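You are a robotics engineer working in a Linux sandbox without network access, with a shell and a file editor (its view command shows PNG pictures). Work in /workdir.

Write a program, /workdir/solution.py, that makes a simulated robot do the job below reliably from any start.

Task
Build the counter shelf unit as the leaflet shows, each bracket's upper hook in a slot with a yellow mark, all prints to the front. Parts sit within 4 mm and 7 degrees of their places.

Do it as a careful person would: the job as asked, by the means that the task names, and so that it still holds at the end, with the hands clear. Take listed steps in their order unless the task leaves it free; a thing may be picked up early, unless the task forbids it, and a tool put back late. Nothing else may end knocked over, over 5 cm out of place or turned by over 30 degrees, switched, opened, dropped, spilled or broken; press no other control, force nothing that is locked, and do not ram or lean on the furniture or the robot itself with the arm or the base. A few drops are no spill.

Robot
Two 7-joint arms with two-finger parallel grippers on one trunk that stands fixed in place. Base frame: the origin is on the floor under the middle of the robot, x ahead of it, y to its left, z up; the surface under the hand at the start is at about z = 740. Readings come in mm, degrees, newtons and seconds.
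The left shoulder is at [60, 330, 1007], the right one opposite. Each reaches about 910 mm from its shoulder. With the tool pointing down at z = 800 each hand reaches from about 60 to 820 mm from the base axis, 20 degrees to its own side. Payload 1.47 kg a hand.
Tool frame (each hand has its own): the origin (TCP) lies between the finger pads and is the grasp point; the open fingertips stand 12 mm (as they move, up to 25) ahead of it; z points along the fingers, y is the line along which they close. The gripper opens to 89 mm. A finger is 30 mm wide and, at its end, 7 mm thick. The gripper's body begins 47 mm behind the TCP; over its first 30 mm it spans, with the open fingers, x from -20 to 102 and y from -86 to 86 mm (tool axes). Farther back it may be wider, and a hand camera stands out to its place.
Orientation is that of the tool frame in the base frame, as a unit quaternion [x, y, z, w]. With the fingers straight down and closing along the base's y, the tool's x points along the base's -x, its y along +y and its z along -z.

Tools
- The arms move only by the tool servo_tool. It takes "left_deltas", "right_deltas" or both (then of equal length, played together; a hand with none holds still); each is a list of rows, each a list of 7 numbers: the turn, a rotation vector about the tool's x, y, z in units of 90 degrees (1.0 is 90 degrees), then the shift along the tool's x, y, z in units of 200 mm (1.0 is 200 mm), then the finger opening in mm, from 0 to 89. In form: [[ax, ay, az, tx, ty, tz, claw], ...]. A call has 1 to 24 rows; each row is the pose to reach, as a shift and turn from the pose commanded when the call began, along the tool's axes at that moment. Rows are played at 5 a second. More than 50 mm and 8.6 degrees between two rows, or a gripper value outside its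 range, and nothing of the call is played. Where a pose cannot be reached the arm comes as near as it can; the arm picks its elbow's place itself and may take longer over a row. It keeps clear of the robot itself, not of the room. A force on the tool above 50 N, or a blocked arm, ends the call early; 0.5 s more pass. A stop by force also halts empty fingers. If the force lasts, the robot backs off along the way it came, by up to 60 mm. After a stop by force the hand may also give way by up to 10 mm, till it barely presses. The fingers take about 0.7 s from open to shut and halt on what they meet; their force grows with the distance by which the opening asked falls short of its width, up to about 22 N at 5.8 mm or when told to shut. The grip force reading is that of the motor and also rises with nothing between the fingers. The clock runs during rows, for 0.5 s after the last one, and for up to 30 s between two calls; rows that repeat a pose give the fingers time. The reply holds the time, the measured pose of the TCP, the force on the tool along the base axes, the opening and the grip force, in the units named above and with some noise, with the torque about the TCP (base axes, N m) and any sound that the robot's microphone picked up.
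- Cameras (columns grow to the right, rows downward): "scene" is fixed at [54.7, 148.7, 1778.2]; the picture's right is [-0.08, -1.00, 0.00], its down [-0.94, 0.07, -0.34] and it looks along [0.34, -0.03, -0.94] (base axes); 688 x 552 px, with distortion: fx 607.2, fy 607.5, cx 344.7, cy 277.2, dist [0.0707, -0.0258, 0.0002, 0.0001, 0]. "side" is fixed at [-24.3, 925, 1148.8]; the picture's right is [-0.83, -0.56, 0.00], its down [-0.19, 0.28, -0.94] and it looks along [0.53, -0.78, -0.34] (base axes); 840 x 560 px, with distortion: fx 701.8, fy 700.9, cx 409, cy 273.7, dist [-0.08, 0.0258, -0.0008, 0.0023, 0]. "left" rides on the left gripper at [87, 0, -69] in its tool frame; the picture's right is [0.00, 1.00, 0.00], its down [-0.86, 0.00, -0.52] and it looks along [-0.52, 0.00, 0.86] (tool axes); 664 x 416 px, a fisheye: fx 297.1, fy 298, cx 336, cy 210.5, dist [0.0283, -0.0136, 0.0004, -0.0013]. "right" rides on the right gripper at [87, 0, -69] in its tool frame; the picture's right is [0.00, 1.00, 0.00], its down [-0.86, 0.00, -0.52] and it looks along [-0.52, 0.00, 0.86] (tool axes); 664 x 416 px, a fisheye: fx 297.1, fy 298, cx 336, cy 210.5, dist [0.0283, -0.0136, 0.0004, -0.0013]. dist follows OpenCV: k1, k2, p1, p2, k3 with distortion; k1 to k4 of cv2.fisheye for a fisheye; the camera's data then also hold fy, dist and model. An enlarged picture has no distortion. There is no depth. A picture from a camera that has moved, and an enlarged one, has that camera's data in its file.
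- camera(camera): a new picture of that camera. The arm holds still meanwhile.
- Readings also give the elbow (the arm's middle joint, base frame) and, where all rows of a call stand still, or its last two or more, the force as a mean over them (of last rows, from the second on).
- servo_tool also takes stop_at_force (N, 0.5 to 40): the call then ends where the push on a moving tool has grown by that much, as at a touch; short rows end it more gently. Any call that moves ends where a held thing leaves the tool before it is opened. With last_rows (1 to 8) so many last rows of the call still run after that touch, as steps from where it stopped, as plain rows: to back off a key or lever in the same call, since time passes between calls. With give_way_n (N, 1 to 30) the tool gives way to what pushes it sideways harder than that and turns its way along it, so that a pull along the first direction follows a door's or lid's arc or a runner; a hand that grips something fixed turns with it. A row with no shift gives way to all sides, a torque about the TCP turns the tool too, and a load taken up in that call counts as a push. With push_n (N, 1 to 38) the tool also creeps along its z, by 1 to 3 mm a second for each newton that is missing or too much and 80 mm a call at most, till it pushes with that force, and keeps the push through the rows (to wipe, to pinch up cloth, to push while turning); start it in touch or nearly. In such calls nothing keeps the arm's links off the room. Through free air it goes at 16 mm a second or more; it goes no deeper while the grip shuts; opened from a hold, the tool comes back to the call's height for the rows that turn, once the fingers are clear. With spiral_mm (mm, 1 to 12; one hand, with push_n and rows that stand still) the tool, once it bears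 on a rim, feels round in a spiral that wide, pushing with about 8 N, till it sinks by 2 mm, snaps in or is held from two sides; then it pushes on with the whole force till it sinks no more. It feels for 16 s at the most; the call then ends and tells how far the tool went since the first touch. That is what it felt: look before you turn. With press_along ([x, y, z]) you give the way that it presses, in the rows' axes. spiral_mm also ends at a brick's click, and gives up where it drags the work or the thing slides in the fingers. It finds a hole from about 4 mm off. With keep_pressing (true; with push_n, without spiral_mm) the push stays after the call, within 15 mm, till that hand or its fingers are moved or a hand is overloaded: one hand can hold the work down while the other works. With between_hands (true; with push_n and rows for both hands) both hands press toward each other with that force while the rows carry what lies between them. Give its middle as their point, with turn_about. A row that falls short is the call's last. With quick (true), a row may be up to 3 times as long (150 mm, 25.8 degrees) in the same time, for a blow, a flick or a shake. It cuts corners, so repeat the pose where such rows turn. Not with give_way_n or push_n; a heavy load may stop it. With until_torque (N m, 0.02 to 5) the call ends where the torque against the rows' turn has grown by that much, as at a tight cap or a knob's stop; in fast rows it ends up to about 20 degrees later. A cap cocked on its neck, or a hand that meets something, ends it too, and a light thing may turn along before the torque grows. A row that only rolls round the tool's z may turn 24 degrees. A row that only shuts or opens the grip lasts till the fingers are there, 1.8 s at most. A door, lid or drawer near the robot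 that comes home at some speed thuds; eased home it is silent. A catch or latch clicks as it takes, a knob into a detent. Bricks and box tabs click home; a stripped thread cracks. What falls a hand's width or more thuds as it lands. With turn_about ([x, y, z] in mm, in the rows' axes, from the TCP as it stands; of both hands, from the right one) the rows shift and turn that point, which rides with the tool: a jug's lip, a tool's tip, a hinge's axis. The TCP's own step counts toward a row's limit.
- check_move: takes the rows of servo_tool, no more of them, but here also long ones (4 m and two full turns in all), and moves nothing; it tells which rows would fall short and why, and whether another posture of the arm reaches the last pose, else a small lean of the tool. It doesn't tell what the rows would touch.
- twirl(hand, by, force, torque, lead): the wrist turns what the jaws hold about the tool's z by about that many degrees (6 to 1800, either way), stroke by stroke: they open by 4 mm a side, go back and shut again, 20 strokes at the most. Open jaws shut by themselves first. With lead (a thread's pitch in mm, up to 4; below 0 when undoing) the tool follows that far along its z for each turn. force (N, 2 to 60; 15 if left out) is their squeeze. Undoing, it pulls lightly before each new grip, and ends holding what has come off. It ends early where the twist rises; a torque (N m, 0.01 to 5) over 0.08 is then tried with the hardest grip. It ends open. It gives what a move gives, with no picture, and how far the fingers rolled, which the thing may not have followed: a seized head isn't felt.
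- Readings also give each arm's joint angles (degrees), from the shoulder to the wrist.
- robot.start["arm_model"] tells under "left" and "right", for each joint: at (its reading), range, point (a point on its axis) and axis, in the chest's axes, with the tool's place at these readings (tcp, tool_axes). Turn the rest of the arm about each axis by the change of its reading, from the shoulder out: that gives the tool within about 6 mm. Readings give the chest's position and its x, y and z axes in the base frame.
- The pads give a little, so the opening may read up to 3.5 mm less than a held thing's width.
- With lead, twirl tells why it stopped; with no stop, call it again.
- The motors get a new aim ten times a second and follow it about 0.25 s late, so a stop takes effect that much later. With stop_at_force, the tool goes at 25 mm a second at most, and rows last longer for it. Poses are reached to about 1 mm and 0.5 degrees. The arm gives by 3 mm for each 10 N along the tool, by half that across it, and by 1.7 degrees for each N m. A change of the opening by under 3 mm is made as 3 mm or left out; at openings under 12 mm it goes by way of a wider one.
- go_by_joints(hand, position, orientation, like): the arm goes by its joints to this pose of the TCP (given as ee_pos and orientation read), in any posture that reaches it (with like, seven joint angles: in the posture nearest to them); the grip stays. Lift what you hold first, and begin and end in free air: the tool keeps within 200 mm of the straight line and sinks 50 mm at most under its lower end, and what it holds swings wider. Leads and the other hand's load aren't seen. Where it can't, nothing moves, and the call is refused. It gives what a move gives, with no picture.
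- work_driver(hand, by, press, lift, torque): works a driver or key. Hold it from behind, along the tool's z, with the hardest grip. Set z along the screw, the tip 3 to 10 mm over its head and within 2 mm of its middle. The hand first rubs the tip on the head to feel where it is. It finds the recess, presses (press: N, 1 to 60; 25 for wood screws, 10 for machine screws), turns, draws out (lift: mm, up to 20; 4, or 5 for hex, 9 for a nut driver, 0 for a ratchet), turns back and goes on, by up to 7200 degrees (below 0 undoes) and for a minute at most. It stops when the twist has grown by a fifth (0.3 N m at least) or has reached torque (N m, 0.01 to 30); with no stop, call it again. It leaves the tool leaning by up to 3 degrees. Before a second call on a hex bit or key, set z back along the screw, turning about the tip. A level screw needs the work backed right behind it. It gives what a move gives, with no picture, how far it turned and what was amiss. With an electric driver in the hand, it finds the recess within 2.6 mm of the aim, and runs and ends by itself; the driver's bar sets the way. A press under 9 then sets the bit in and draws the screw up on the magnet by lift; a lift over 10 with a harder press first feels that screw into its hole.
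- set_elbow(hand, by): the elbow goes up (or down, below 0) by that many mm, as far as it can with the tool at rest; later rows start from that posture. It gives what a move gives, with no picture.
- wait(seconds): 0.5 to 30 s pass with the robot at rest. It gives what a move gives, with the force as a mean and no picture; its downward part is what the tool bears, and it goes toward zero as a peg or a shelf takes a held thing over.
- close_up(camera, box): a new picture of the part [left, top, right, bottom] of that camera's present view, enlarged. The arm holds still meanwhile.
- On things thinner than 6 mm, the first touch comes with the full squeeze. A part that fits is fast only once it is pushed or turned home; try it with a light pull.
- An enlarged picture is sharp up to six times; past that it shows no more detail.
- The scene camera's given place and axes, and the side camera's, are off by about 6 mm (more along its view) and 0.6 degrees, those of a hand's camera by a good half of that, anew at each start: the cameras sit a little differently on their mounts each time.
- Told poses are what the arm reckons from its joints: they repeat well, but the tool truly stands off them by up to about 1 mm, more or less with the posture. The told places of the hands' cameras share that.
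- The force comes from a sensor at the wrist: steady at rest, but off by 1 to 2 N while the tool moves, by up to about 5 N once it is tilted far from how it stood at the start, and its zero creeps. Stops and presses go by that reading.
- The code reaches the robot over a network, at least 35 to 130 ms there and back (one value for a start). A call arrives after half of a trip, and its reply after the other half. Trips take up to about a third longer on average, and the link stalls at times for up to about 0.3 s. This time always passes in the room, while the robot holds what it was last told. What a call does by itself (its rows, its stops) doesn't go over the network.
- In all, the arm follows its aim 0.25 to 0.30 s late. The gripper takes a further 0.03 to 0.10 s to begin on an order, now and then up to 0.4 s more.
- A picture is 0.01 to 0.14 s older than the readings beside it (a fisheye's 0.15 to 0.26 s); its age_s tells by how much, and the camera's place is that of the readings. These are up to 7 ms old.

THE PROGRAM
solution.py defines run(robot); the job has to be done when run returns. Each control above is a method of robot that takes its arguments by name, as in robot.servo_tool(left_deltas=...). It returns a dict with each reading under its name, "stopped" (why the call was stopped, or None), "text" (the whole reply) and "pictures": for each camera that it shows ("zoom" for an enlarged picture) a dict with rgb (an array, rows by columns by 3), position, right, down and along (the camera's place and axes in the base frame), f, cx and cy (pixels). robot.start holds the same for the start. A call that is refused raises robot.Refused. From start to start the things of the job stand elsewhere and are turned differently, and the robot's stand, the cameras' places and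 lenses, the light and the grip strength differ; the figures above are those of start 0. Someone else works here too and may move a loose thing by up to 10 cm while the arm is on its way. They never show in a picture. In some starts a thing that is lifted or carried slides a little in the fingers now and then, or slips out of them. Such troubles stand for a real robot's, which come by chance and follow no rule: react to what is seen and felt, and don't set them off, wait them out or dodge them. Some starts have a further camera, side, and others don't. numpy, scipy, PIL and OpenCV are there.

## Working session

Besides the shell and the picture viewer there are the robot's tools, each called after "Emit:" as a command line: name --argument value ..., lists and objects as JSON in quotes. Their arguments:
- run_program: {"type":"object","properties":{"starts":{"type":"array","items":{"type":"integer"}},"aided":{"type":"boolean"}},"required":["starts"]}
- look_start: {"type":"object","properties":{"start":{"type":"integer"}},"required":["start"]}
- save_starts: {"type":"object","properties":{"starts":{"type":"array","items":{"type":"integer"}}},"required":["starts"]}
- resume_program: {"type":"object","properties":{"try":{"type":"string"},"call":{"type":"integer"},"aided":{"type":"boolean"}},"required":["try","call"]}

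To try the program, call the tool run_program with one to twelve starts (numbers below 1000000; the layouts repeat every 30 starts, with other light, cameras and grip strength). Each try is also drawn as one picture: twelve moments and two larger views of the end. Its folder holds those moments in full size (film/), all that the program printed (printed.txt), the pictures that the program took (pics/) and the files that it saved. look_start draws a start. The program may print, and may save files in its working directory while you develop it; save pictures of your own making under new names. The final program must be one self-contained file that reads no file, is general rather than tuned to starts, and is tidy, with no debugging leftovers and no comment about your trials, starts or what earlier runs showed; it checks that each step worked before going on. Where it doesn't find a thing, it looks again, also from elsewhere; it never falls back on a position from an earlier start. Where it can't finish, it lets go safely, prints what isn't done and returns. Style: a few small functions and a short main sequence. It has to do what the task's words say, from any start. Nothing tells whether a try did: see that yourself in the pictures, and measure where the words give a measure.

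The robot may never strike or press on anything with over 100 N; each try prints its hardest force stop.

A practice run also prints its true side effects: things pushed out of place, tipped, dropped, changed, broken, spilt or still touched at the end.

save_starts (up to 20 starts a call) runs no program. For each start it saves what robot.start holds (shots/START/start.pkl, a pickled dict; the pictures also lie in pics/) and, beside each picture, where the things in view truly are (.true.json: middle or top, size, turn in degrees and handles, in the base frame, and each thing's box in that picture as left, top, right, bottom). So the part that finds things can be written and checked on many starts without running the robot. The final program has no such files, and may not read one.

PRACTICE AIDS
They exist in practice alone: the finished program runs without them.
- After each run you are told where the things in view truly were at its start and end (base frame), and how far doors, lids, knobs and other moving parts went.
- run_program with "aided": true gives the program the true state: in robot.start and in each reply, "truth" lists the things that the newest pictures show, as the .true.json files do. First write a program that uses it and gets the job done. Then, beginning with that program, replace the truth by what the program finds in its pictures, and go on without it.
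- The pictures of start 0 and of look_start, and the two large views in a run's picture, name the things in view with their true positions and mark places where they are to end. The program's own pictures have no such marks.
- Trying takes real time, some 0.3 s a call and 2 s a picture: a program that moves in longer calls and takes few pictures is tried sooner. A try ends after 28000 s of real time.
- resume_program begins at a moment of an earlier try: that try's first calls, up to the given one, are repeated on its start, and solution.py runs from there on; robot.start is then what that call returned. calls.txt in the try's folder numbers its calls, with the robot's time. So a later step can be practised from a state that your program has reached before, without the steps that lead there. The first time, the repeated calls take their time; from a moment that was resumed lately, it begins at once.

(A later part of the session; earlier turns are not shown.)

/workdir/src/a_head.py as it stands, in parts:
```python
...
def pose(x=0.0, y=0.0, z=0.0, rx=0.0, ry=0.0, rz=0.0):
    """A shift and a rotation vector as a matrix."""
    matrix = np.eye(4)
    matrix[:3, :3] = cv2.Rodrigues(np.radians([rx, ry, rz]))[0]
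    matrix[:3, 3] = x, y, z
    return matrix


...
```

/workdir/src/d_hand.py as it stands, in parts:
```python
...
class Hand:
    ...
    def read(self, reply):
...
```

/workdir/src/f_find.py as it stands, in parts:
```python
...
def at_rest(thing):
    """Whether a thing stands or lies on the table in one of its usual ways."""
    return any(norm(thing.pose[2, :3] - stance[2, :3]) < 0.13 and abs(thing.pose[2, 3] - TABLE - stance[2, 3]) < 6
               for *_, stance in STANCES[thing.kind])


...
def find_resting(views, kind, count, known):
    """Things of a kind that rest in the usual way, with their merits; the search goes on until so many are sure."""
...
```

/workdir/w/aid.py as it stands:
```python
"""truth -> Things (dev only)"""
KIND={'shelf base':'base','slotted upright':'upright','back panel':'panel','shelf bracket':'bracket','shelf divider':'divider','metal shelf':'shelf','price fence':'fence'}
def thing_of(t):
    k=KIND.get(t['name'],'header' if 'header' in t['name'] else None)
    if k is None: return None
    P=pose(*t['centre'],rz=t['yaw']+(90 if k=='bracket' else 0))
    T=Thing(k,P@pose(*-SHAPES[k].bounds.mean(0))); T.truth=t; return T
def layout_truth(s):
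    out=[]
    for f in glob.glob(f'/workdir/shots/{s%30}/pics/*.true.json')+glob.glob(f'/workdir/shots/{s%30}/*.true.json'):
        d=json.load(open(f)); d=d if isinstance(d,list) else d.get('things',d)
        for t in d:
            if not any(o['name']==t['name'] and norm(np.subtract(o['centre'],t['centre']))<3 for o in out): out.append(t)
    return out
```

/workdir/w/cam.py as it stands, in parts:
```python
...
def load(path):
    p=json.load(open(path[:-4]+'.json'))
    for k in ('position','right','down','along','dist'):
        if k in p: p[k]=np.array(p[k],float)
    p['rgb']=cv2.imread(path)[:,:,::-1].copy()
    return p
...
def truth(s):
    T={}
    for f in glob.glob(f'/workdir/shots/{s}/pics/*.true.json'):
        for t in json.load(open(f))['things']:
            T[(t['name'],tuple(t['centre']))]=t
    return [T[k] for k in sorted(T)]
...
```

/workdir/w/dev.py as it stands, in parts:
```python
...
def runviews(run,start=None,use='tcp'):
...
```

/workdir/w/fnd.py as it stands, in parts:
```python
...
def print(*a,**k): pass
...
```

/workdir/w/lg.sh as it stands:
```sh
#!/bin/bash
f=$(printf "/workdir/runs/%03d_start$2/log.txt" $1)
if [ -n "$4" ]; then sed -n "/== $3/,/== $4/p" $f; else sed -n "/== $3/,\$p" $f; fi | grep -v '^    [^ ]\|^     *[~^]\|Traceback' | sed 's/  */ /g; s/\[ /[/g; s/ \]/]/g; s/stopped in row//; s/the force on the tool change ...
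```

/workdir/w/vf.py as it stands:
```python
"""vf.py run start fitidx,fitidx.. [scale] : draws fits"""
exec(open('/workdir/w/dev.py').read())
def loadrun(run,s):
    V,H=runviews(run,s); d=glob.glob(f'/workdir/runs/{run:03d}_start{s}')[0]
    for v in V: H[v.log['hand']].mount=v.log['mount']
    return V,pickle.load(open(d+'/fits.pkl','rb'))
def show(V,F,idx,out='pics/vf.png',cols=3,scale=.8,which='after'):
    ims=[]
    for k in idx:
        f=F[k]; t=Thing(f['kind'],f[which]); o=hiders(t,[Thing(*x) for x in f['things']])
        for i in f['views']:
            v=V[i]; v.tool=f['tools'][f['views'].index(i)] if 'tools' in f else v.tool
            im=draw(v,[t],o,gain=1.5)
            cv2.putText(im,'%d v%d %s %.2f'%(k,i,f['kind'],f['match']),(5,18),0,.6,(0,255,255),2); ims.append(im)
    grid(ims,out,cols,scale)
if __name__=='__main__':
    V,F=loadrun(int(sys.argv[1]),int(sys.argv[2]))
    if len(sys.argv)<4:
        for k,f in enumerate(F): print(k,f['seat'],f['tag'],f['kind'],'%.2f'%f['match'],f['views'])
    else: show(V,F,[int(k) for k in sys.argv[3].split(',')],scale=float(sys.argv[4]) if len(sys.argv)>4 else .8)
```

View /workdir/pics/a.png

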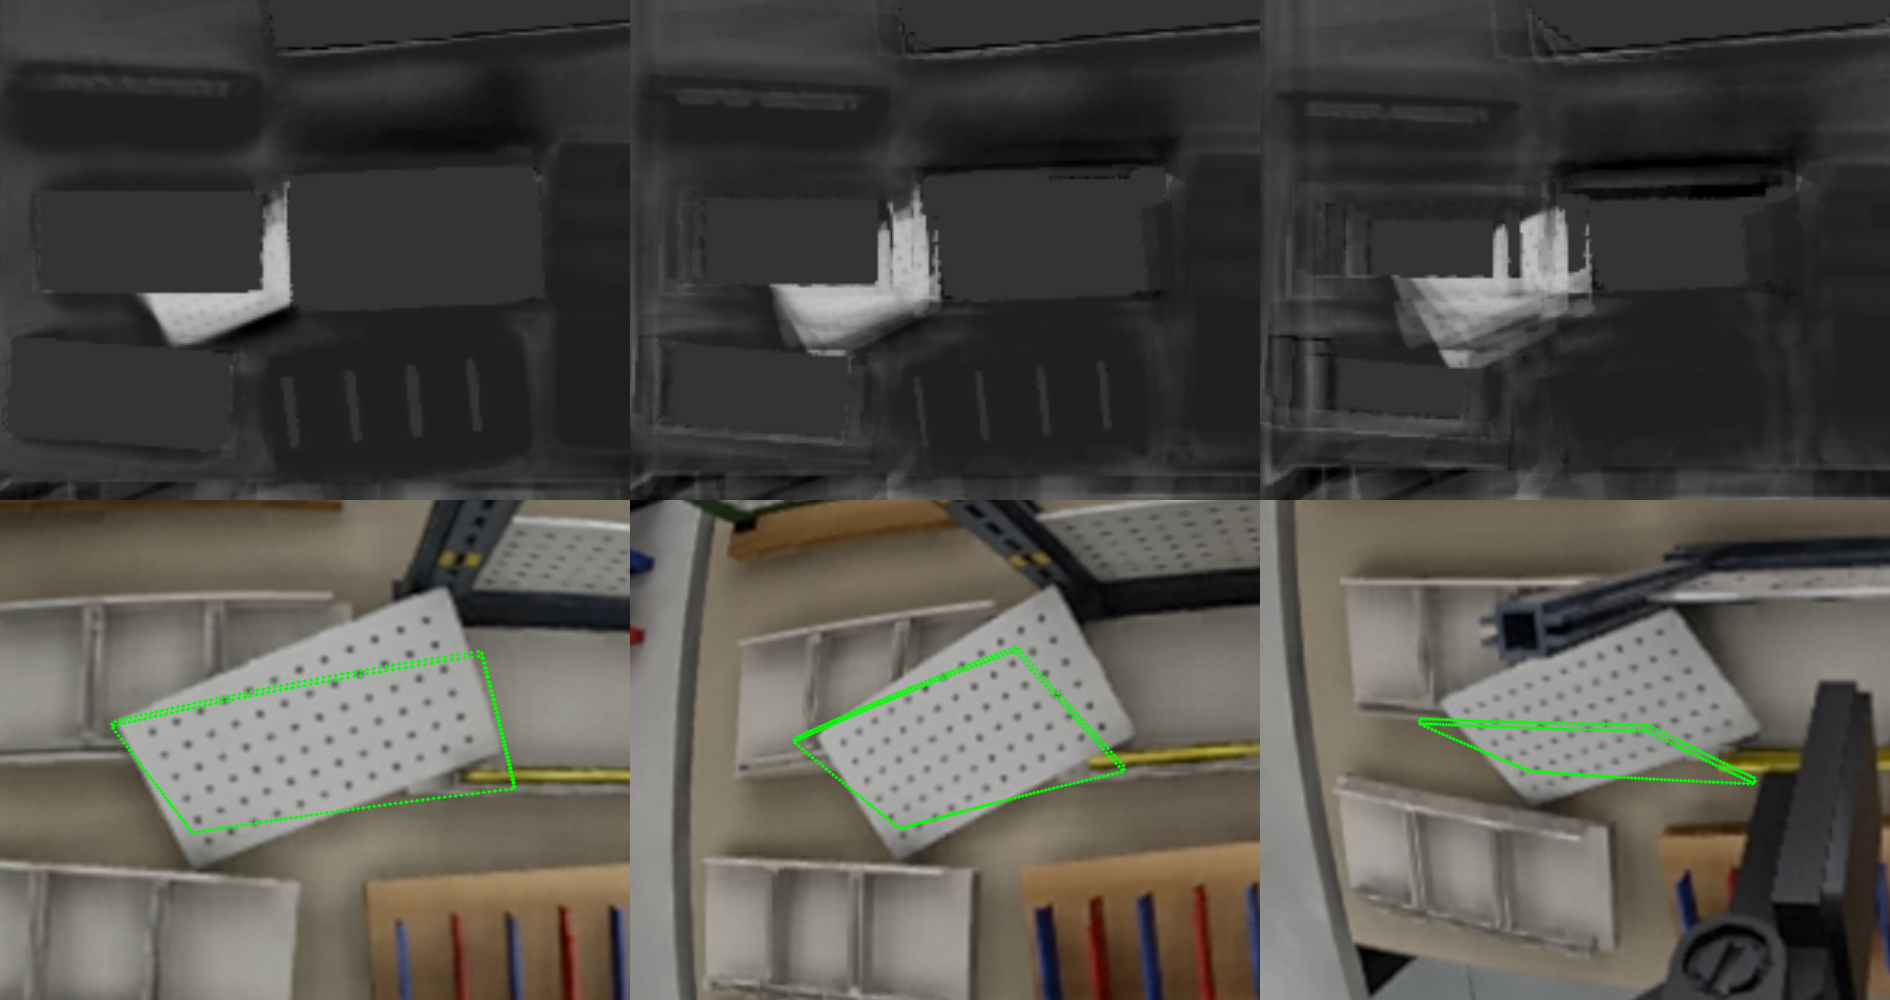

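Emit:
run_program --starts '[120,133,138,141,143,98,107,100,93,101,106]' --aided true

```text
start 120: the program ran to its end; ended at 145 s after 64 calls; force stops 0; side effects: none; picture: runs/030_start120/film.png
truly, at the start (base frame, mm): shelf base middle [544.0, 154.0, 761.0], turned 8.0 degrees; slotted upright middle [651.0, -86.0, 856.0], turned 101.0 degrees; back panel middle [418.0, -147.0, 794.0], turned -90.0 degrees; slotted upright middle [655.0, -214.0, 856.0], turned -4.0 degrees; back panel middle [473.0, -147.0, 794.0], turned -90.0 degrees; shelf bracket middle [303.0, 199.0, 765.0], turned -95.0 degrees; shelf divider middle [318.0, 230.0, 764.0], turned -5.0 degrees; shelf bracket middle [298.0, 137.0, 765.0], turned -95.0 degrees; shelf divider middle [313.0, 168.0, 764.0], turned -5.0 degrees; metal shelf middle [292.0, 381.0, 757.0], turned -94.0 degrees; price fence middle [322.0, -147.0, 761.0], turned -90.0 degrees; shelf bracket middle [293.0, 76.0, 765.0], turned -95.0 degrees; shelf divider middle [308.0, 106.0, 764.0], turned -5.0 degrees; shelf bracket middle [288.0, 14.0, 765.0], turned -95.0 degrees; shelf divider middle [303.0, 44.0, 764.0], turned -5.0 degrees; metal shelf middle [460.0, 406.0, 757.0], turned -91.0 degrees
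truly, at the end (base frame, mm): shelf base middle [544.0, 154.0, 761.0], turned 8.0 degrees; slotted upright middle [651.0, -86.0, 856.0], turned 101.0 degrees; back panel middle [418.0, -147.0, 794.0], turned -90.0 degrees; slotted upright middle [655.0, -214.0, 856.0], turned -4.0 degrees; back panel middle [473.0, -147.0, 794.0], turned -90.0 degrees; shelf bracket middle [303.0, 199.0, 765.0], turned -95.0 degrees; shelf divider middle [318.0, 230.0, 764.0], turned -5.0 degrees; shelf bracket middle [298.0, 137.0, 765.0], turned -95.0 degrees; shelf divider middle [313.0, 168.0, 764.0], turned -5.0 degrees; metal shelf middle [292.0, 381.0, 757.0], turned -94.0 degrees; price fence middle [322.0, -147.0, 761.0], turned -90.0 degrees; shelf bracket middle [293.0, 76.0, 765.0], turned -95.0 degrees; shelf divider middle [308.0, 106.0, 764.0], turned -5.0 degrees; shelf bracket middle [288.0, 14.0, 765.0], turned -95.0 degrees; shelf divider middle [303.0, 44.0, 764.0], turned -5.0 degrees; metal shelf middle [460.0, 406.0, 757.0], turned -91.0 degrees
EXC survey KeyError('leaflet')

start 133: the program ran to its end; ended at 138 s after 62 calls; force stops 0; side effects: none; picture: runs/030_start133/film.png
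truly, at the start (base frame, mm): shelf base middle [532.0, 80.0, 761.0], turned 3.0 degrees; slotted upright middle [622.0, -70.0, 856.0], turned 61.0 degrees; back panel middle [424.0, -153.0, 794.0], turned -90.0 degrees; slotted upright middle [242.0, -142.0, 856.0], turned -57.0 degrees; back panel middle [479.0, -153.0, 794.0], turned -90.0 degrees; shelf bracket middle [293.0, 186.0, 765.0], turned -89.0 degrees; shelf divider middle [305.0, 217.0, 764.0], turned 1.0 degrees; shelf bracket middle [294.0, 124.0, 765.0], turned -89.0 degrees; shelf divider middle [307.0, 156.0, 764.0], turned 1.0 degrees; metal shelf middle [304.0, 407.0, 757.0], turned -83.0 degrees; price fence middle [329.0, -153.0, 761.0], turned -90.0 degrees; shelf bracket middle [295.0, 62.0, 765.0], turned -89.0 degrees; shelf divider middle [308.0, 94.0, 764.0], turned 1.0 degrees; shelf bracket middle [297.0, 0.0, 765.0], turned -89.0 degrees; shelf divider middle [309.0, 32.0, 764.0], turned 1.0 degrees; metal shelf middle [430.0, 408.0, 757.0], turned -88.0 degrees
truly, at the end (base frame, mm): shelf base middle [532.0, 80.0, 761.0], turned 3.0 degrees; slotted upright middle [622.0, -70.0, 856.0], turned 61.0 degrees; back panel middle [424.0, -153.0, 794.0], turned -90.0 degrees; slotted upright middle [242.0, -142.0, 856.0], turned -57.0 degrees; back panel middle [479.0, -153.0, 794.0], turned -90.0 degrees; shelf bracket middle [293.0, 186.0, 765.0], turned -89.0 degrees; shelf divider middle [305.0, 217.0, 764.0], turned 1.0 degrees; shelf bracket middle [294.0, 124.0, 765.0], turned -89.0 degrees; shelf divider middle [307.0, 156.0, 764.0], turned 1.0 degrees; metal shelf middle [304.0, 407.0, 757.0], turned -83.0 degrees; price fence middle [329.0, -153.0, 761.0], turned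 -90.0 degrees; shelf bracket middle [295.0, 62.0, 765.0], turned -89.0 degrees; shelf divider middle [308.0, 94.0, 764.0], turned 1.0 degrees; shelf bracket middle [297.0, 0.0, 765.0], turned -89.0 degrees; shelf divider middle [309.0, 32.0, 764.0], turned 1.0 degrees; metal shelf middle [430.0, 408.0, 757.0], turned -88.0 degrees
EXC survey KeyError('leaflet')

start 138: the program ran to its end; ended at 141 s after 63 calls; force stops 0; side effects: none; picture: runs/030_start138/film.png
truly, at the start (base frame, mm): shelf base middle [585.0, 178.0, 761.0], turned -35.0 degrees; slotted upright middle [707.0, -36.0, 856.0], turned -58.0 degrees; back panel middle [467.0, -97.0, 794.0], turned -90.0 degrees; slotted upright middle [658.0, -36.0, 856.0], turned 114.0 degrees; back panel middle [522.0, -97.0, 794.0], turned -90.0 degrees; shelf bracket middle [343.0, 236.0, 765.0], turned -86.0 degrees; shelf divider middle [354.0, 268.0, 764.0], turned 4.0 degrees; shelf bracket middle [347.0, 174.0, 765.0], turned -86.0 degrees; shelf divider middle [358.0, 206.0, 764.0], turned 4.0 degrees; metal shelf middle [364.0, 439.0, 757.0], turned -88.0 degrees; price fence middle [372.0, -97.0, 761.0], turned -90.0 degrees; shelf bracket middle [351.0, 112.0, 765.0], turned -86.0 degrees; shelf divider middle [362.0, 144.0, 764.0], turned 4.0 degrees; shelf bracket middle [355.0, 50.0, 765.0], turned -86.0 degrees; shelf divider middle [366.0, 82.0, 764.0], turned 4.0 degrees; metal shelf middle [487.0, 439.0, 757.0], turned -86.0 degrees
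truly, at the end (base frame, mm): shelf base middle [585.0, 178.0, 761.0], turned -35.0 degrees; slotted upright middle [707.0, -36.0, 856.0], turned -58.0 degrees; back panel middle [467.0, -97.0, 794.0], turned -90.0 degrees; slotted upright middle [658.0, -36.0, 856.0], turned 114.0 degrees; back panel middle [522.0, -97.0, 794.0], turned -90.0 degrees; shelf bracket middle [343.0, 236.0, 765.0], turned -86.0 degrees; shelf divider middle [354.0, 268.0, 764.0], turned 4.0 degrees; shelf bracket middle [347.0, 174.0, 765.0], turned -86.0 degrees; shelf divider middle [358.0, 206.0, 764.0], turned 4.0 degrees; metal shelf middle [364.0, 439.0, 757.0], turned -88.0 degrees; price fence middle [372.0, -97.0, 761.0], turned -90.0 degrees; shelf bracket middle [351.0, 112.0, 765.0], turned -86.0 degrees; shelf divider middle [362.0, 144.0, 764.0], turned 4.0 degrees; shelf bracket middle [355.0, 50.0, 765.0], turned -86.0 degrees; shelf divider middle [366.0, 82.0, 764.0], turned 4.0 degrees; metal shelf middle [487.0, 439.0, 757.0], turned -86.0 degrees
EXC survey KeyError('leaflet')

start 141: the program ran to its end; ended at 2172 s after 1335 calls; force stops 0; side effects: none; picture: runs/030_start141/film.png
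truly, at the start (base frame, mm): shelf base middle [535.0, 103.0, 761.0], turned -179.0 degrees; slotted upright middle [625.0, -118.0, 856.0], turned 95.0 degrees; back panel middle [421.0, -187.0, 794.0], turned -86.0 degrees; slotted upright middle [562.0, -35.0, 856.0], turned 76.0 degrees; back panel middle [475.0, -183.0, 794.0], turned -86.0 degrees; shelf bracket middle [295.0, 171.0, 765.0], turned -91.0 degrees; shelf divider middle [309.0, 203.0, 764.0], turned -1.0 degrees; shelf bracket middle [294.0, 109.0, 765.0], turned -91.0 degrees; shelf divider middle [308.0, 141.0, 764.0], turned -1.0 degrees; metal shelf middle [313.0, 356.0, 757.0], turned -91.0 degrees; price fence middle [325.0, -195.0, 761.0], turned -86.0 degrees; shelf bracket middle [293.0, 47.0, 765.0], turned -91.0 degrees; shelf divider middle [306.0, 79.0, 764.0], turned -1.0 degrees; shelf bracket middle [291.0, -15.0, 765.0], turned -91.0 degrees; shelf divider middle [305.0, 17.0, 764.0], turned -1.0 degrees; metal shelf middle [430.0, 356.0, 757.0], turned -86.0 degrees
truly, at the end (base frame, mm): shelf base middle [535.0, 103.0, 761.0], turned -179.0 degrees; slotted upright middle [431.0, 54.0, 864.0], turned -179.0 degrees; back panel middle [535.0, 58.0, 928.0], turned 1.0 degrees; slotted upright middle [641.0, 59.0, 864.0], turned -179.0 degrees; back panel middle [536.0, 56.0, 831.0], turned 1.0 degrees; shelf bracket middle [430.0, 104.0, 924.0], turned -179.0 degrees; shelf divider middle [501.0, 111.0, 883.0], turned 91.0 degrees; shelf bracket middle [430.0, 103.0, 836.0], turned -179.0 degrees; shelf divider middle [572.0, 113.0, 883.0], turned 91.0 degrees; metal shelf middle [535.0, 114.0, 950.0], turned -179.0 degrees; price fence middle [533.0, 160.0, 778.0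], turned -179.0 degrees; shelf bracket middle [640.0, 109.0, 924.0], turned -179.0 degrees; shelf divider middle [500.0, 110.0, 971.0], turned -89.0 degrees; shelf bracket middle [640.0, 108.0, 836.0], turned -179.0 degrees; shelf divider middle [569.0, 112.0, 971.0], turned 91.0 degrees; metal shelf middle [536.0, 115.0, 862.0], turned -179.0 degrees

start 143: the program ran to its end; ended at 145 s after 65 calls; force stops 0; side effects: none; picture: runs/030_start143/film.png
truly, at the start (base frame, mm): shelf base middle [610.0, 66.0, 761.0], turned -76.0 degrees; slotted upright middle [818.0, -182.0, 856.0], turned 105.0 degrees; back panel middle [480.0, -200.0, 794.0], turned -91.0 degrees; slotted upright middle [737.0, -195.0, 856.0], turned 48.0 degrees; back panel middle [535.0, -201.0, 794.0], turned -91.0 degrees; shelf bracket middle [389.0, 135.0, 765.0], turned -101.0 degrees; shelf divider middle [408.0, 163.0, 764.0], turned -11.0 degrees; shelf bracket middle [377.0, 74.0, 765.0], turned -101.0 degrees; shelf divider middle [396.0, 103.0, 764.0], turned -11.0 degrees; metal shelf middle [356.0, 335.0, 757.0], turned -82.0 degrees; price fence middle [385.0, -199.0, 761.0], turned -91.0 degrees; shelf bracket middle [365.0, 13.0, 765.0], turned -101.0 degrees; shelf divider middle [384.0, 42.0, 764.0], turned -11.0 degrees; shelf bracket middle [353.0, -47.0, 765.0], turned -101.0 degrees; shelf divider middle [372.0, -19.0, 764.0], turned -11.0 degrees; metal shelf middle [484.0, 342.0, 757.0], turned -92.0 degrees
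truly, at the end (base frame, mm): shelf base middle [610.0, 66.0, 761.0], turned -76.0 degrees; slotted upright middle [818.0, -182.0, 856.0], turned 105.0 degrees; back panel middle [480.0, -200.0, 794.0], turned -91.0 degrees; slotted upright middle [737.0, -195.0, 856.0], turned 48.0 degrees; back panel middle [535.0, -201.0, 794.0], turned -91.0 degrees; shelf bracket middle [389.0, 135.0, 765.0], turned -101.0 degrees; shelf divider middle [408.0, 163.0, 764.0], turned -11.0 degrees; shelf bracket middle [377.0, 74.0, 765.0], turned -101.0 degrees; shelf divider middle [396.0, 103.0, 764.0], turned -11.0 degrees; metal shelf middle [356.0, 335.0, 757.0], turned -82.0 degrees; price fence middle [385.0, -199.0, 761.0], turned -91.0 degrees; shelf bracket middle [365.0, 13.0, 765.0], turned -101.0 degrees; shelf divider middle [384.0, 42.0, 764.0], turned -11.0 degrees; shelf bracket middle [353.0, -47.0, 765.0], turned -101.0 degrees; shelf divider middle [372.0, -19.0, 764.0], turned -11.0 degrees; metal shelf middle [484.0, 342.0, 757.0], turned -92.0 degrees
EXC survey KeyError('leaflet')

start 98: the program ran to its end; ended at 133 s after 63 calls; force stops 0; side effects: none; picture: runs/030_start98/film.png
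truly, at the start (base frame, mm): shelf base middle [521.0, 53.0, 761.0], turned -87.0 degrees; slotted upright middle [460.0, -332.0, 856.0], turned 69.0 degrees; back panel middle [468.0, -197.0, 794.0], turned -90.0 degrees; slotted upright middle [651.0, -237.0, 856.0], turned 96.0 degrees; back panel middle [523.0, -197.0, 794.0], turned -90.0 degrees; shelf bracket middle [335.0, 144.0, 765.0], turned -85.0 degrees; shelf divider middle [345.0, 176.0, 764.0], turned 5.0 degrees; shelf bracket middle [341.0, 82.0, 765.0], turned -85.0 degrees; shelf divider middle [351.0, 115.0, 764.0], turned 5.0 degrees; metal shelf middle [363.0, 349.0, 757.0], turned -94.0 degrees; price fence middle [372.0, -197.0, 761.0], turned -90.0 degrees; shelf bracket middle [346.0, 20.0, 765.0], turned -85.0 degrees; shelf divider middle [356.0, 53.0, 764.0], turned 5.0 degrees; shelf bracket middle [351.0, -41.0, 765.0], turned -85.0 degrees; shelf divider middle [362.0, -9.0, 764.0], turned 5.0 degrees; metal shelf middle [516.0, 317.0, 757.0], turned -90.0 degrees
truly, at the end (base frame, mm): shelf base middle [521.0, 53.0, 761.0], turned -87.0 degrees; slotted upright middle [460.0, -332.0, 856.0], turned 69.0 degrees; back panel middle [468.0, -197.0, 794.0], turned -90.0 degrees; slotted upright middle [651.0, -237.0, 856.0], turned 96.0 degrees; back panel middle [523.0, -197.0, 794.0], turned -90.0 degrees; shelf bracket middle [335.0, 144.0, 765.0], turned -85.0 degrees; shelf divider middle [345.0, 176.0, 764.0], turned 5.0 degrees; shelf bracket middle [341.0, 82.0, 765.0], turned -85.0 degrees; shelf divider middle [351.0, 115.0, 764.0], turned 5.0 degrees; metal shelf middle [363.0, 349.0, 757.0], turned -94.0 degrees; price fence middle [372.0, -197.0, 761.0], turned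 -90.0 degrees; shelf bracket middle [346.0, 20.0, 765.0], turned -85.0 degrees; shelf divider middle [356.0, 53.0, 764.0], turned 5.0 degrees; shelf bracket middle [351.0, -41.0, 765.0], turned -85.0 degrees; shelf divider middle [362.0, -9.0, 764.0], turned 5.0 degrees; metal shelf middle [516.0, 317.0, 757.0], turned -90.0 degrees
EXC survey KeyError('leaflet')

start 107: the program ran to its end; ended at 139 s after 63 calls; force stops 0; side effects: none; picture: runs/030_start107/film.png
truly, at the start (base frame, mm): shelf base middle [504.0, 121.0, 761.0], turned -85.0 degrees; slotted upright middle [652.0, 33.0, 856.0], turned 180.0 degrees; back panel middle [406.0, -142.0, 794.0], turned -90.0 degrees; slotted upright middle [597.0, -49.0, 856.0], turned 101.0 degrees; back panel middle [461.0, -142.0, 794.0], turned -90.0 degrees; shelf bracket middle [293.0, 217.0, 765.0], turned -91.0 degrees; shelf divider middle [306.0, 249.0, 764.0], turned -1.0 degrees; shelf bracket middle [292.0, 155.0, 765.0], turned -91.0 degrees; shelf divider middle [306.0, 187.0, 764.0], turned -1.0 degrees; metal shelf middle [329.0, 410.0, 757.0], turned -93.0 degrees; price fence middle [311.0, -141.0, 761.0], turned -90.0 degrees; shelf bracket middle [291.0, 93.0, 765.0], turned -91.0 degrees; shelf divider middle [305.0, 125.0, 764.0], turned -1.0 degrees; shelf bracket middle [290.0, 31.0, 765.0], turned -91.0 degrees; shelf divider middle [304.0, 63.0, 764.0], turned -1.0 degrees; metal shelf middle [505.0, 389.0, 757.0], turned -70.0 degrees
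truly, at the end (base frame, mm): shelf base middle [504.0, 121.0, 761.0], turned -85.0 degrees; slotted upright middle [652.0, 33.0, 856.0], turned 180.0 degrees; back panel middle [406.0, -142.0, 794.0], turned -90.0 degrees; slotted upright middle [597.0, -49.0, 856.0], turned 101.0 degrees; back panel middle [461.0, -142.0, 794.0], turned -90.0 degrees; shelf bracket middle [293.0, 217.0, 765.0], turned -91.0 degrees; shelf divider middle [306.0, 249.0, 764.0], turned -1.0 degrees; shelf bracket middle [292.0, 155.0, 765.0], turned -91.0 degrees; shelf divider middle [306.0, 187.0, 764.0], turned -1.0 degrees; metal shelf middle [329.0, 410.0, 757.0], turned -93.0 degrees; price fence middle [311.0, -141.0, 761.0], turned -90.0 degrees; shelf bracket middle [291.0, 93.0, 765.0], turned -91.0 degrees; shelf divider middle [305.0, 125.0, 764.0], turned -1.0 degrees; shelf bracket middle [290.0, 31.0, 765.0], turned -91.0 degrees; shelf divider middle [304.0, 63.0, 764.0], turned -1.0 degrees; metal shelf middle [505.0, 389.0, 757.0], turned -70.0 degrees
EXC survey KeyError('leaflet')

start 100: the program ran to its end; ended at 260 s after 111 calls; force stops 0; side effects: none; picture: runs/030_start100/film.png
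truly, at the start (base frame, mm): shelf base middle [503.0, 58.0, 761.0], turned -82.0 degrees; slotted upright middle [624.0, -156.0, 856.0], turned -178.0 degrees; back panel middle [418.0, -197.0, 794.0], turned -90.0 degrees; slotted upright middle [235.0, -305.0, 856.0], turned -70.0 degrees; back panel middle [473.0, -197.0, 794.0], turned -90.0 degrees; shelf bracket middle [336.0, 139.0, 765.0], turned -90.0 degrees; shelf divider middle [349.0, 170.0, 764.0], turned 0.0 degrees; shelf bracket middle [336.0, 77.0, 765.0], turned -90.0 degrees; shelf divider middle [349.0, 108.0, 764.0], turned 0.0 degrees; metal shelf middle [295.0, 334.0, 757.0], turned -91.0 degrees; price fence middle [322.0, -197.0, 761.0], turned -90.0 degrees; shelf bracket middle [336.0, 15.0, 765.0], turned -90.0 degrees; shelf divider middle [349.0, 46.0, 764.0], turned 0.0 degrees; shelf bracket middle [336.0, -47.0, 765.0], turned -90.0 degrees; shelf divider middle [349.0, -16.0, 764.0], turned 0.0 degrees; metal shelf middle [459.0, 324.0, 757.0], turned -98.0 degrees
truly, at the end (base frame, mm): shelf base middle [503.0, 58.0, 761.0], turned -82.0 degrees; slotted upright middle [624.0, -156.0, 856.0], turned -178.0 degrees; back panel middle [418.0, -197.0, 794.0], turned -90.0 degrees; slotted upright middle [235.0, -305.0, 856.0], turned -70.0 degrees; back panel middle [473.0, -197.0, 794.0], turned -90.0 degrees; shelf bracket middle [336.0, 139.0, 765.0], turned -90.0 degrees; shelf divider middle [349.0, 170.0, 764.0], turned 0.0 degrees; shelf bracket middle [336.0, 77.0, 765.0], turned -90.0 degrees; shelf divider middle [349.0, 108.0, 764.0], turned 0.0 degrees; metal shelf middle [295.0, 334.0, 757.0], turned -91.0 degrees; price fence middle [322.0, -197.0, 761.0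], turned -90.0 degrees; shelf bracket middle [336.0, 15.0, 765.0], turned -90.0 degrees; shelf divider middle [349.0, 46.0, 764.0], turned 0.0 degrees; shelf bracket middle [336.0, -47.0, 765.0], turned -90.0 degrees; shelf divider middle [349.0, -16.0, 764.0], turned 0.0 degrees; metal shelf middle [459.0, 324.0, 757.0], turned -98.0 degrees

start 93: the program ran to its end; ended at 145 s after 66 calls; force stops 0; side effects: none; picture: runs/030_start93/film.png
truly, at the start (base frame, mm): shelf base middle [581.0, 69.0, 761.0], turned -6.0 degrees; slotted upright middle [674.0, -48.0, 856.0], turned 19.0 degrees; back panel middle [468.0, -147.0, 794.0], turned -90.0 degrees; slotted upright middle [290.0, -128.0, 856.0], turned -107.0 degrees; back panel middle [523.0, -147.0, 794.0], turned -90.0 degrees; shelf bracket middle [362.0, 198.0, 765.0], turned -90.0 degrees; shelf divider middle [375.0, 229.0, 764.0], turned 0.0 degrees; shelf bracket middle [362.0, 136.0, 765.0], turned -90.0 degrees; shelf divider middle [375.0, 167.0, 764.0], turned 0.0 degrees; metal shelf middle [349.0, 385.0, 757.0], turned -93.0 degrees; price fence middle [372.0, -147.0, 761.0], turned -90.0 degrees; shelf bracket middle [362.0, 74.0, 765.0], turned -90.0 degrees; shelf divider middle [375.0, 105.0, 764.0], turned 0.0 degrees; shelf bracket middle [362.0, 12.0, 765.0], turned -90.0 degrees; shelf divider middle [375.0, 43.0, 764.0], turned 0.0 degrees; metal shelf middle [481.0, 398.0, 757.0], turned -98.0 degrees
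truly, at the end (base frame, mm): shelf base middle [581.0, 69.0, 761.0], turned -6.0 degrees; slotted upright middle [674.0, -48.0, 856.0], turned 19.0 degrees; back panel middle [468.0, -147.0, 794.0], turned -90.0 degrees; slotted upright middle [290.0, -128.0, 856.0], turned -107.0 degrees; back panel middle [523.0, -147.0, 794.0], turned -90.0 degrees; shelf bracket middle [362.0, 198.0, 765.0], turned -90.0 degrees; shelf divider middle [375.0, 229.0, 764.0], turned 0.0 degrees; shelf bracket middle [362.0, 136.0, 765.0], turned -90.0 degrees; shelf divider middle [375.0, 167.0, 764.0], turned 0.0 degrees; metal shelf middle [349.0, 385.0, 757.0], turned -93.0 degrees; price fence middle [372.0, -147.0, 761.0], turned -90.0 degrees; shelf bracket middle [362.0, 74.0, 765.0], turned -90.0 degrees; shelf divider middle [375.0, 105.0, 764.0], turned 0.0 degrees; shelf bracket middle [362.0, 12.0, 765.0], turned -90.0 degrees; shelf divider middle [375.0, 43.0, 764.0], turned 0.0 degrees; metal shelf middle [481.0, 398.0, 757.0], turned -98.0 degrees
EXC survey KeyError('leaflet')

start 101: the program ran to its end; ended at 144 s after 63 calls; force stops 0; side effects: none; picture: runs/030_start101/film.png
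truly, at the start (base frame, mm): shelf base middle [507.0, 125.0, 761.0], turned -90.0 degrees; slotted upright middle [410.0, 82.0, 856.0], turned 77.0 degrees; back panel middle [409.0, -145.0, 794.0], turned -88.0 degrees; slotted upright middle [643.0, -41.0, 856.0], turned 139.0 degrees; back panel middle [464.0, -143.0, 794.0], turned -88.0 degrees; shelf bracket middle [309.0, 189.0, 765.0], turned -92.0 degrees; shelf divider middle [323.0, 220.0, 764.0], turned -2.0 degrees; shelf bracket middle [306.0, 127.0, 765.0], turned -92.0 degrees; shelf divider middle [320.0, 158.0, 764.0], turned -2.0 degrees; metal shelf middle [320.0, 405.0, 757.0], turned -95.0 degrees; price fence middle [314.0, -148.0, 761.0], turned -88.0 degrees; shelf bracket middle [303.0, 65.0, 765.0], turned -92.0 degrees; shelf divider middle [318.0, 96.0, 764.0], turned -2.0 degrees; shelf bracket middle [301.0, 3.0, 765.0], turned -92.0 degrees; shelf divider middle [315.0, 34.0, 764.0], turned -2.0 degrees; metal shelf middle [471.0, 380.0, 757.0], turned -92.0 degrees
truly, at the end (base frame, mm): shelf base middle [507.0, 125.0, 761.0], turned -90.0 degrees; slotted upright middle [410.0, 82.0, 856.0], turned 77.0 degrees; back panel middle [409.0, -145.0, 794.0], turned -88.0 degrees; slotted upright middle [643.0, -41.0, 856.0], turned 139.0 degrees; back panel middle [464.0, -143.0, 794.0], turned -88.0 degrees; shelf bracket middle [309.0, 189.0, 765.0], turned -92.0 degrees; shelf divider middle [323.0, 220.0, 764.0], turned -2.0 degrees; shelf bracket middle [306.0, 127.0, 765.0], turned -92.0 degrees; shelf divider middle [320.0, 158.0, 764.0], turned -2.0 degrees; metal shelf middle [320.0, 405.0, 757.0], turned -95.0 degrees; price fence middle [314.0, -148.0, 761.0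], turned -88.0 degrees; shelf bracket middle [303.0, 65.0, 765.0], turned -92.0 degrees; shelf divider middle [318.0, 96.0, 764.0], turned -2.0 degrees; shelf bracket middle [301.0, 3.0, 765.0], turned -92.0 degrees; shelf divider middle [315.0, 34.0, 764.0], turned -2.0 degrees; metal shelf middle [471.0, 380.0, 757.0], turned -92.0 degrees
EXC survey KeyError('leaflet')

start 106: the program ran to its end; ended at 2284 s after 1381 calls; force stops 0; side effects: none; picture: runs/030_start106/film.png
truly, at the start (base frame, mm): shelf base middle [501.0, 161.0, 761.0], turned -102.0 degrees; slotted upright middle [628.0, 126.0, 856.0], turned -157.0 degrees; back panel middle [417.0, -97.0, 794.0], turned -90.0 degrees; slotted upright middle [708.0, -189.0, 856.0], turned 149.0 degrees; back panel middle [472.0, -97.0, 794.0], turned -90.0 degrees; shelf bracket middle [304.0, 246.0, 765.0], turned -87.0 degrees; shelf divider middle [315.0, 278.0, 764.0], turned 3.0 degrees; shelf bracket middle [307.0, 184.0, 765.0], turned -87.0 degrees; shelf divider middle [318.0, 216.0, 764.0], turned 3.0 degrees; metal shelf middle [315.0, 448.0, 757.0], turned -91.0 degrees; price fence middle [322.0, -97.0, 761.0], turned -90.0 degrees; shelf bracket middle [310.0, 122.0, 765.0], turned -87.0 degrees; shelf divider middle [321.0, 154.0, 764.0], turned 3.0 degrees; shelf bracket middle [313.0, 60.0, 765.0], turned -87.0 degrees; shelf divider middle [324.0, 92.0, 764.0], turned 3.0 degrees; metal shelf middle [443.0, 447.0, 757.0], turned -90.0 degrees
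truly, at the end (base frame, mm): shelf base middle [501.0, 161.0, 761.0], turned -102.0 degrees; slotted upright middle [569.0, 254.0, 864.0], turned -102.0 degrees; back panel middle [548.0, 151.0, 831.0], turned 78.0 degrees; slotted upright middle [525.0, 48.0, 864.0], turned -102.0 degrees; back panel middle [546.0, 152.0, 928.0], turned 78.0 degrees; shelf bracket middle [520.0, 265.0, 924.0], turned -102.0 degrees; shelf divider middle [485.0, 127.0, 971.0], turned -12.0 degrees; shelf bracket middle [476.0, 59.0, 924.0], turned -102.0 degrees; shelf divider middle [487.0, 129.0, 883.0], turned -12.0 degrees; metal shelf middle [489.0, 163.0, 950.0], turned -102.0 degrees; price fence middle [445.0, 173.0, 778.0], turned -102.0 degrees; shelf bracket middle [477.0, 59.0, 836.0], turned -102.0 degrees; shelf divider middle [502.0, 197.0, 883.0], turned 168.0 degrees; shelf bracket middle [521.0, 265.0, 836.0], turned -102.0 degrees; shelf divider middle [500.0, 196.0, 971.0], turned 168.0 degrees; metal shelf middle [492.0, 164.0, 862.0], turned -102.0 degrees
```

```bash
cd /workdir && sed -i 's/for \*_, stance in STANCES\[thing.kind\])/for *_, stance in STANCES.get(thing.kind, ()))/' src/f_find.py && cat runs/030_start100/printed.txt | head; cut -c1-600 runs/030_start100/log.txt | head -30; grep -n "^[a-z ]*: \|^calls\|untwist" runs/030_start{141,106}/log.txt; w/lg.sh 30 141 header | grep -v stop:
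```

```text
[('pla', 0.33, 419, -195, 749), ('sma', 0.34, 345, 70, 752), ('hol', 0.41, 562, 348, 748), ('she', 0.41, 459, 329, 756), ('she', 0.36, 294, 341, 756), ('pan', 0.44, 413, -193, 794), ('pan', 0.46, 471, -193, 794), ('fen', 0.41, 368, -191, 760), ('fen', 0.38, 326, -201, 760), ('div', 0.39, 347, 112, 763), ('div', 0.34, 347, -4, 765), ('div', 0.36, 348, 51, 763), ('div', 0.33, 349, 181, 764), ('hea', 0.47, 608, 409, 771), ('upr', 0.48, 628, -154, 855), ('upr', 0.43, 232, -293, 855)] {'fence': 1, 'bracket': 4}
   gone small rack 0.3180449648668654 4.701988782486364
   gone panel 0.5433781108316236 7.570489316980472
   gone panel 0.4967512022404261 6.5650233932232105
   gone divider 0.41923338003257005 8.301686403360172
   gone divider 0.4681762704778327 7.122872064156668
   gone upright 0.3123273391258905 0.7207164834067583
[('pla', 0.33, 419, -195, 749), ('hol', 0.41, 562, 348, 748), ('she', 0.41, 459, 329, 756), ('she', 0.36, 294, 341, 756), ('fen', 0.41, 368, -191, 760), ('fen', 0.38, 326, -201, 760), ('div', 0.39, 347, 112, 763), ('div', 0.36, 348, 51, 763), ('hea', 0.47, 608, 409, 771), ('upr', 0.48, 628, -154, 855), ('sma', 0.35, 353, 66, 749), ('pan', 0.59, 420, -194, 794), ('pan', 0.51, 475, -194, 794), ('fen', 0.57, 608, 435, 763), ('div', 0.39, 356, -11, 764), ('div', 0.41, 348, 173, 764), ('bra', 0.39, 342, -42, 764)] {'bracket': 3, 'upright': 1}
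   gone divider 0.32352932845857535 1.2920004013648467
   gone bracket 0.36371459432204173 4.561773755355409
[('pla', 0.33, 419, -195, 749), ('hol', 0.41, 562, 348, 748), ('she', 0.41, 459, 329, 756), ('she', 0.36, 294, 341, 756), ('fen', 0.41, 368, -191, 760), ('fen', 0.38, 326, -201, 760), ('div', 0.39, 347, 112, 763), ('div', 0.36, 348, 51, 763), ('hea', 0.47, 608, 409, 771), ('upr', 0.48, 628, -154, 855), ('sma', 0.35, 353, 66, 749), ('pan', 0.59, 420, -194, 794), ('pan', 0.51, 475, -194, 794), ('fen', 0.57, 608, 435, 763), ('div', 0.41, 348, 173, 764), ('div', 0.46, 599, 574, 764), ('upr', 0.45, 238, -303, 855)] {'bracket': 4}
Not done, as the base is not to be seen. Still to be set: 2 x shelf, 2 x panel, 3 x fence, 4 x divider, 4 x bracket, 1 x header, 2 x upright.
calls 111 sim 259.6 real 517 cpu 141
runs/030_start141/log.txt:172:  untwist right [103.6, 4.9, -148.5, 87.3, 3.0, 91.8, -4.7]
runs/030_start141/log.txt:176:  untwist left [-64.0, -4.1, 20.5, 86.9, 1.6, 92.0, -3.2]
runs/030_start141/log.txt:353:  untwist left [-149.4, 11.2, 116.1, 87.5, -10.2, 92.2, 5.6]
runs/030_start141/log.txt:370:calls 1335 sim 2171.7 real 2156 cpu 202
runs/030_start106/log.txt:6:  untwist right [-70.1, -4.7, 25.8, 87.5, 2.3, 91.4, -4.0]
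runs/030_start106/log.txt:78:  untwist right [-145.8, 12.2, 113.7, 87.2, -11.8, 92.7, 6.7]
runs/030_start106/log.txt:99:  untwist left [-98.5, -6.5, 51.3, 87.0, 5.8, 92.1, -6.6]
runs/030_start106/log.txt:234:  untwist right [-16.4, 19.2, -34.1, 57.5, -167.1, -94.9, 161.9]
runs/030_start106/log.txt:270:  untwist right [-12.1, 19.2, -39.8, 58.8, -165.5, -94.7, 161.2]
runs/030_start106/log.txt:313:  untwist left [102.9, 4.4, -147.7, 87.1, 3.1, 91.7, -4.5]
runs/030_start106/log.txt:354:  untwist left [97.0, 5.3, -142.5, 87.5, 3.6, 91.9, -5.1]
runs/030_start106/log.txt:358:  untwist right [-147.5, 11.4, 114.4, 87.4, -10.8, 92.4, 5.9]
runs/030_start106/log.txt:429:calls 1381 sim 2284.0 real 2360 cpu 206
== header call 1217 t 1952.8 cpu 179
 plan left 4.6 [-25. 12.54 44.5 90. -0. -0.] 67 0.0
 inspect header [(0.54, 0.0), (0.54, 0.3), (0.27, 0.0), (0.27, 0.3)]
 fit header 0.53 [0.01 -0.04 -0.02 -0.02 0. -0.01] v [218, 219]
 plan left 5.4 [-25. -18.54 44.5 -90. -0. -0.] 67 0.0
 fit header 0.59 [2.05 0.48 -0.94 -0.19 -0.24 -0.19] v [220, 221]
 fit header 0.70 [-0.23 0.46 1.04 -0.37 0.04 0.17] v [222]
 gripped 54.7 [-0.2 0.3 2.3] [-0.25 0. 0.85 0. 0.23 -0.]
 inspect header [(0.63, 0.0)]
 fit shown header 0.63 [-1.58 1.41 -2.6 -0.56 0.63 -0.25] v [223, 224]
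 inspect header [(0.62, 0.0)]
 fit shown header 0.62 [1.31 0.19 0.65 0.29 -0.54 -0.26] v [225, 226]
 fit header 0.66 [-0.06 0.54 0.19 0.57 0.23 0.13] v [227, 228]
 fit header 0.68 [0.07 -0.17 -0.25 -0.27 -0.02 -0.11] v [229]
 gripped 4.1 [1.1 1.1 0.5] [-0.33 -0. -0.18 0. -0.57 -0.]
 untwist left [-149.4, 11.2, 116.1, 87.5, -10.2, 92.2, 5.6]
 fit upright 0.68 [-0.48 0.1 -0.53 0.23 0.02 -0.1] v [230, 231]
 fit upright 0.74 [-0.73 -0.52 -0.54 0.06 0.05 0.47] v [232, 233]
 fit ref upright 0.60 [0.98 1.61 1.43 -0. 0. -0.] v [234]
 fit ref upright 0.64 [0.87 0.68 1.36 -0. 0. 0.] v [234]
 fit held header 0.67 [0.68 0. -0.28 0. -0.25 0.] v [234]
 at [-0.17 -0.59 15.05]
 fit ref upright 0.57 [1.12 1.57 1.49 -0. 0. -0.] v [235]
 fit ref upright 0.58 [0.93 0.68 1.29 -0. 0. 0.] v [235]
 fit held header 0.66 [0.31 0. -0.42 0. -0.22 0.] v [235]
 felt [0. 0. -4. 0.] at [-0.29 -0.29 1.84] [-0.4 1.2 1.7]
 fit ref upright 0.59 [1.13 1.55 1.49 -0. 0. -0.] v [236]
 fit ref upright 0.54 [0.89 0.56 1.13 -0. 0. 0.] v [236]
 fit held header 0.65 [0.55 0. 0.01 0. -0.36 0.] v [236]
 fit seated header 0.72 [-0.16 0.84 0.54 0.95 0.19 -0.18] v [237, 238]
The shelf unit is built.
calls 1335 sim 2171.7 real 2156 cpu 202
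```

View /workdir/runs/030_start141/film.png

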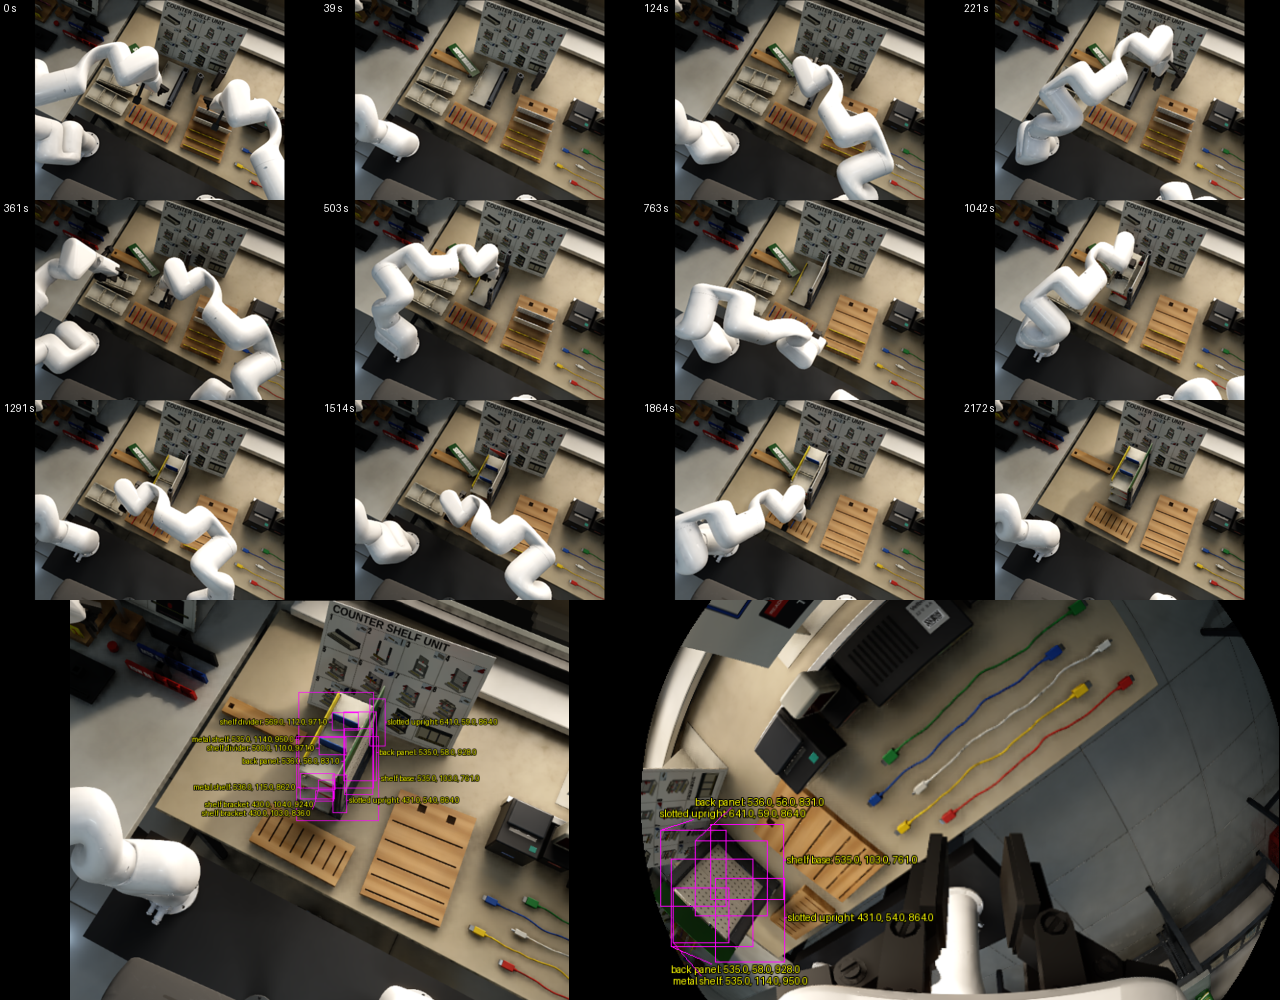

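```bash
cd /workdir && cat > w/t6.py <<'E'
__name__='x'; NMAX=10; exec(open('/workdir/w/vf.py').read()); exec(open('/workdir/w/aid.py').read()); import time,os
for d in sorted(glob.glob('/workdir/runs/030_*')+glob.glob('/workdir/runs/027_*')):
    run,s=int(d.split('/')[-1][:3]),int(d.split('start')[-1]); V,H=runviews(run,s)
    T=[thing_of(t) for t in pickle.load(open(d+'/truth.pkl','rb'))]; B=[t for t in T if t.kind=='base'][0]
    R=sorted(find_resting(V,'base',1,[]),key=lambda f:-f[0])[:4]
    print(s,[('%.2f %.2f d%.0f'%(m,t.match,norm(t.pose[:3,3]-B.pose[:3,3]))) for m,t in R],flush=True)
E
OMP_NUM_THREADS=1 python3 w/t6.py
```

```text
100 ['0.51 0.38 d3', '0.39 0.27 d5', '0.35 0.23 d353', '0.34 0.23 d351']
101 ['0.62 0.49 d2', '0.41 0.29 d3', '0.25 0.18 d506', '0.25 0.18 d491']
104 ['0.54 0.41 d2', '0.43 0.30 d4', '0.41 0.34 d323', '0.37 0.31 d333']
105 ['0.56 0.45 d4', '0.46 0.35 d4', '0.29 0.22 d329', '0.26 0.19 d322']
106 ['0.68 0.53 d4', '0.45 0.31 d5', '0.26 0.19 d487', '0.25 0.18 d490']
107 ['0.56 0.44 d6', '0.44 0.31 d5', '0.27 0.20 d506', '0.26 0.19 d479']
114 ['0.62 0.49 d3', '0.47 0.34 d3', '0.29 0.22 d505', '0.28 0.21 d502']
93 ['0.54 0.46 d2', '0.33 0.28 d227', '0.32 0.25 d412', '0.30 0.25 d294']
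97 ['0.57 0.44 d6', '0.42 0.29 d6', '0.28 0.21 d510', '0.27 0.21 d322']
98 ['0.64 0.51 d5', '0.41 0.28 d6', '0.26 0.19 d477', '0.26 0.19 d477']
99 ['0.64 0.48 d4', '0.44 0.28 d3', '0.28 0.20 d484', '0.25 0.17 d315']
100 ['0.50 0.37 d4', '0.40 0.27 d4', '0.34 0.23 d352', '0.33 0.22 d351']
101 ['0.64 0.51 d1', '0.44 0.31 d0', '0.26 0.19 d174', '0.26 0.18 d504']
106 ['0.68 0.53 d4', '0.46 0.32 d4', '0.25 0.18 d483', '0.24 0.17 d483']
107 ['0.56 0.43 d6', '0.44 0.31 d6', '0.27 0.22 d339', '0.27 0.20 d487']
120 ['0.58 0.46 d4', '0.43 0.31 d3', '0.31 0.25 d285', '0.30 0.23 d581']
133 ['0.59 0.48 d2', '0.38 0.27 d2', '0.31 0.25 d226', '0.27 0.20 d620']
138 ['0.51 0.38 d4', '0.41 0.28 d1', '0.27 0.21 d243', '0.27 0.22 d335']
141 ['0.52 0.45 d4', '0.46 0.38 d345', '0.43 0.35 d344', '0.40 0.35 d414']
143 ['0.63 0.51 d4', '0.45 0.33 d5', '0.26 0.19 d488', '0.25 0.18 d480']
93 ['0.54 0.47 d2', '0.33 0.27 d410', '0.32 0.25 d4', '0.30 0.25 d289']
98 ['0.62 0.49 d5', '0.41 0.28 d6', '0.27 0.20 d475', '0.26 0.19 d476']
```

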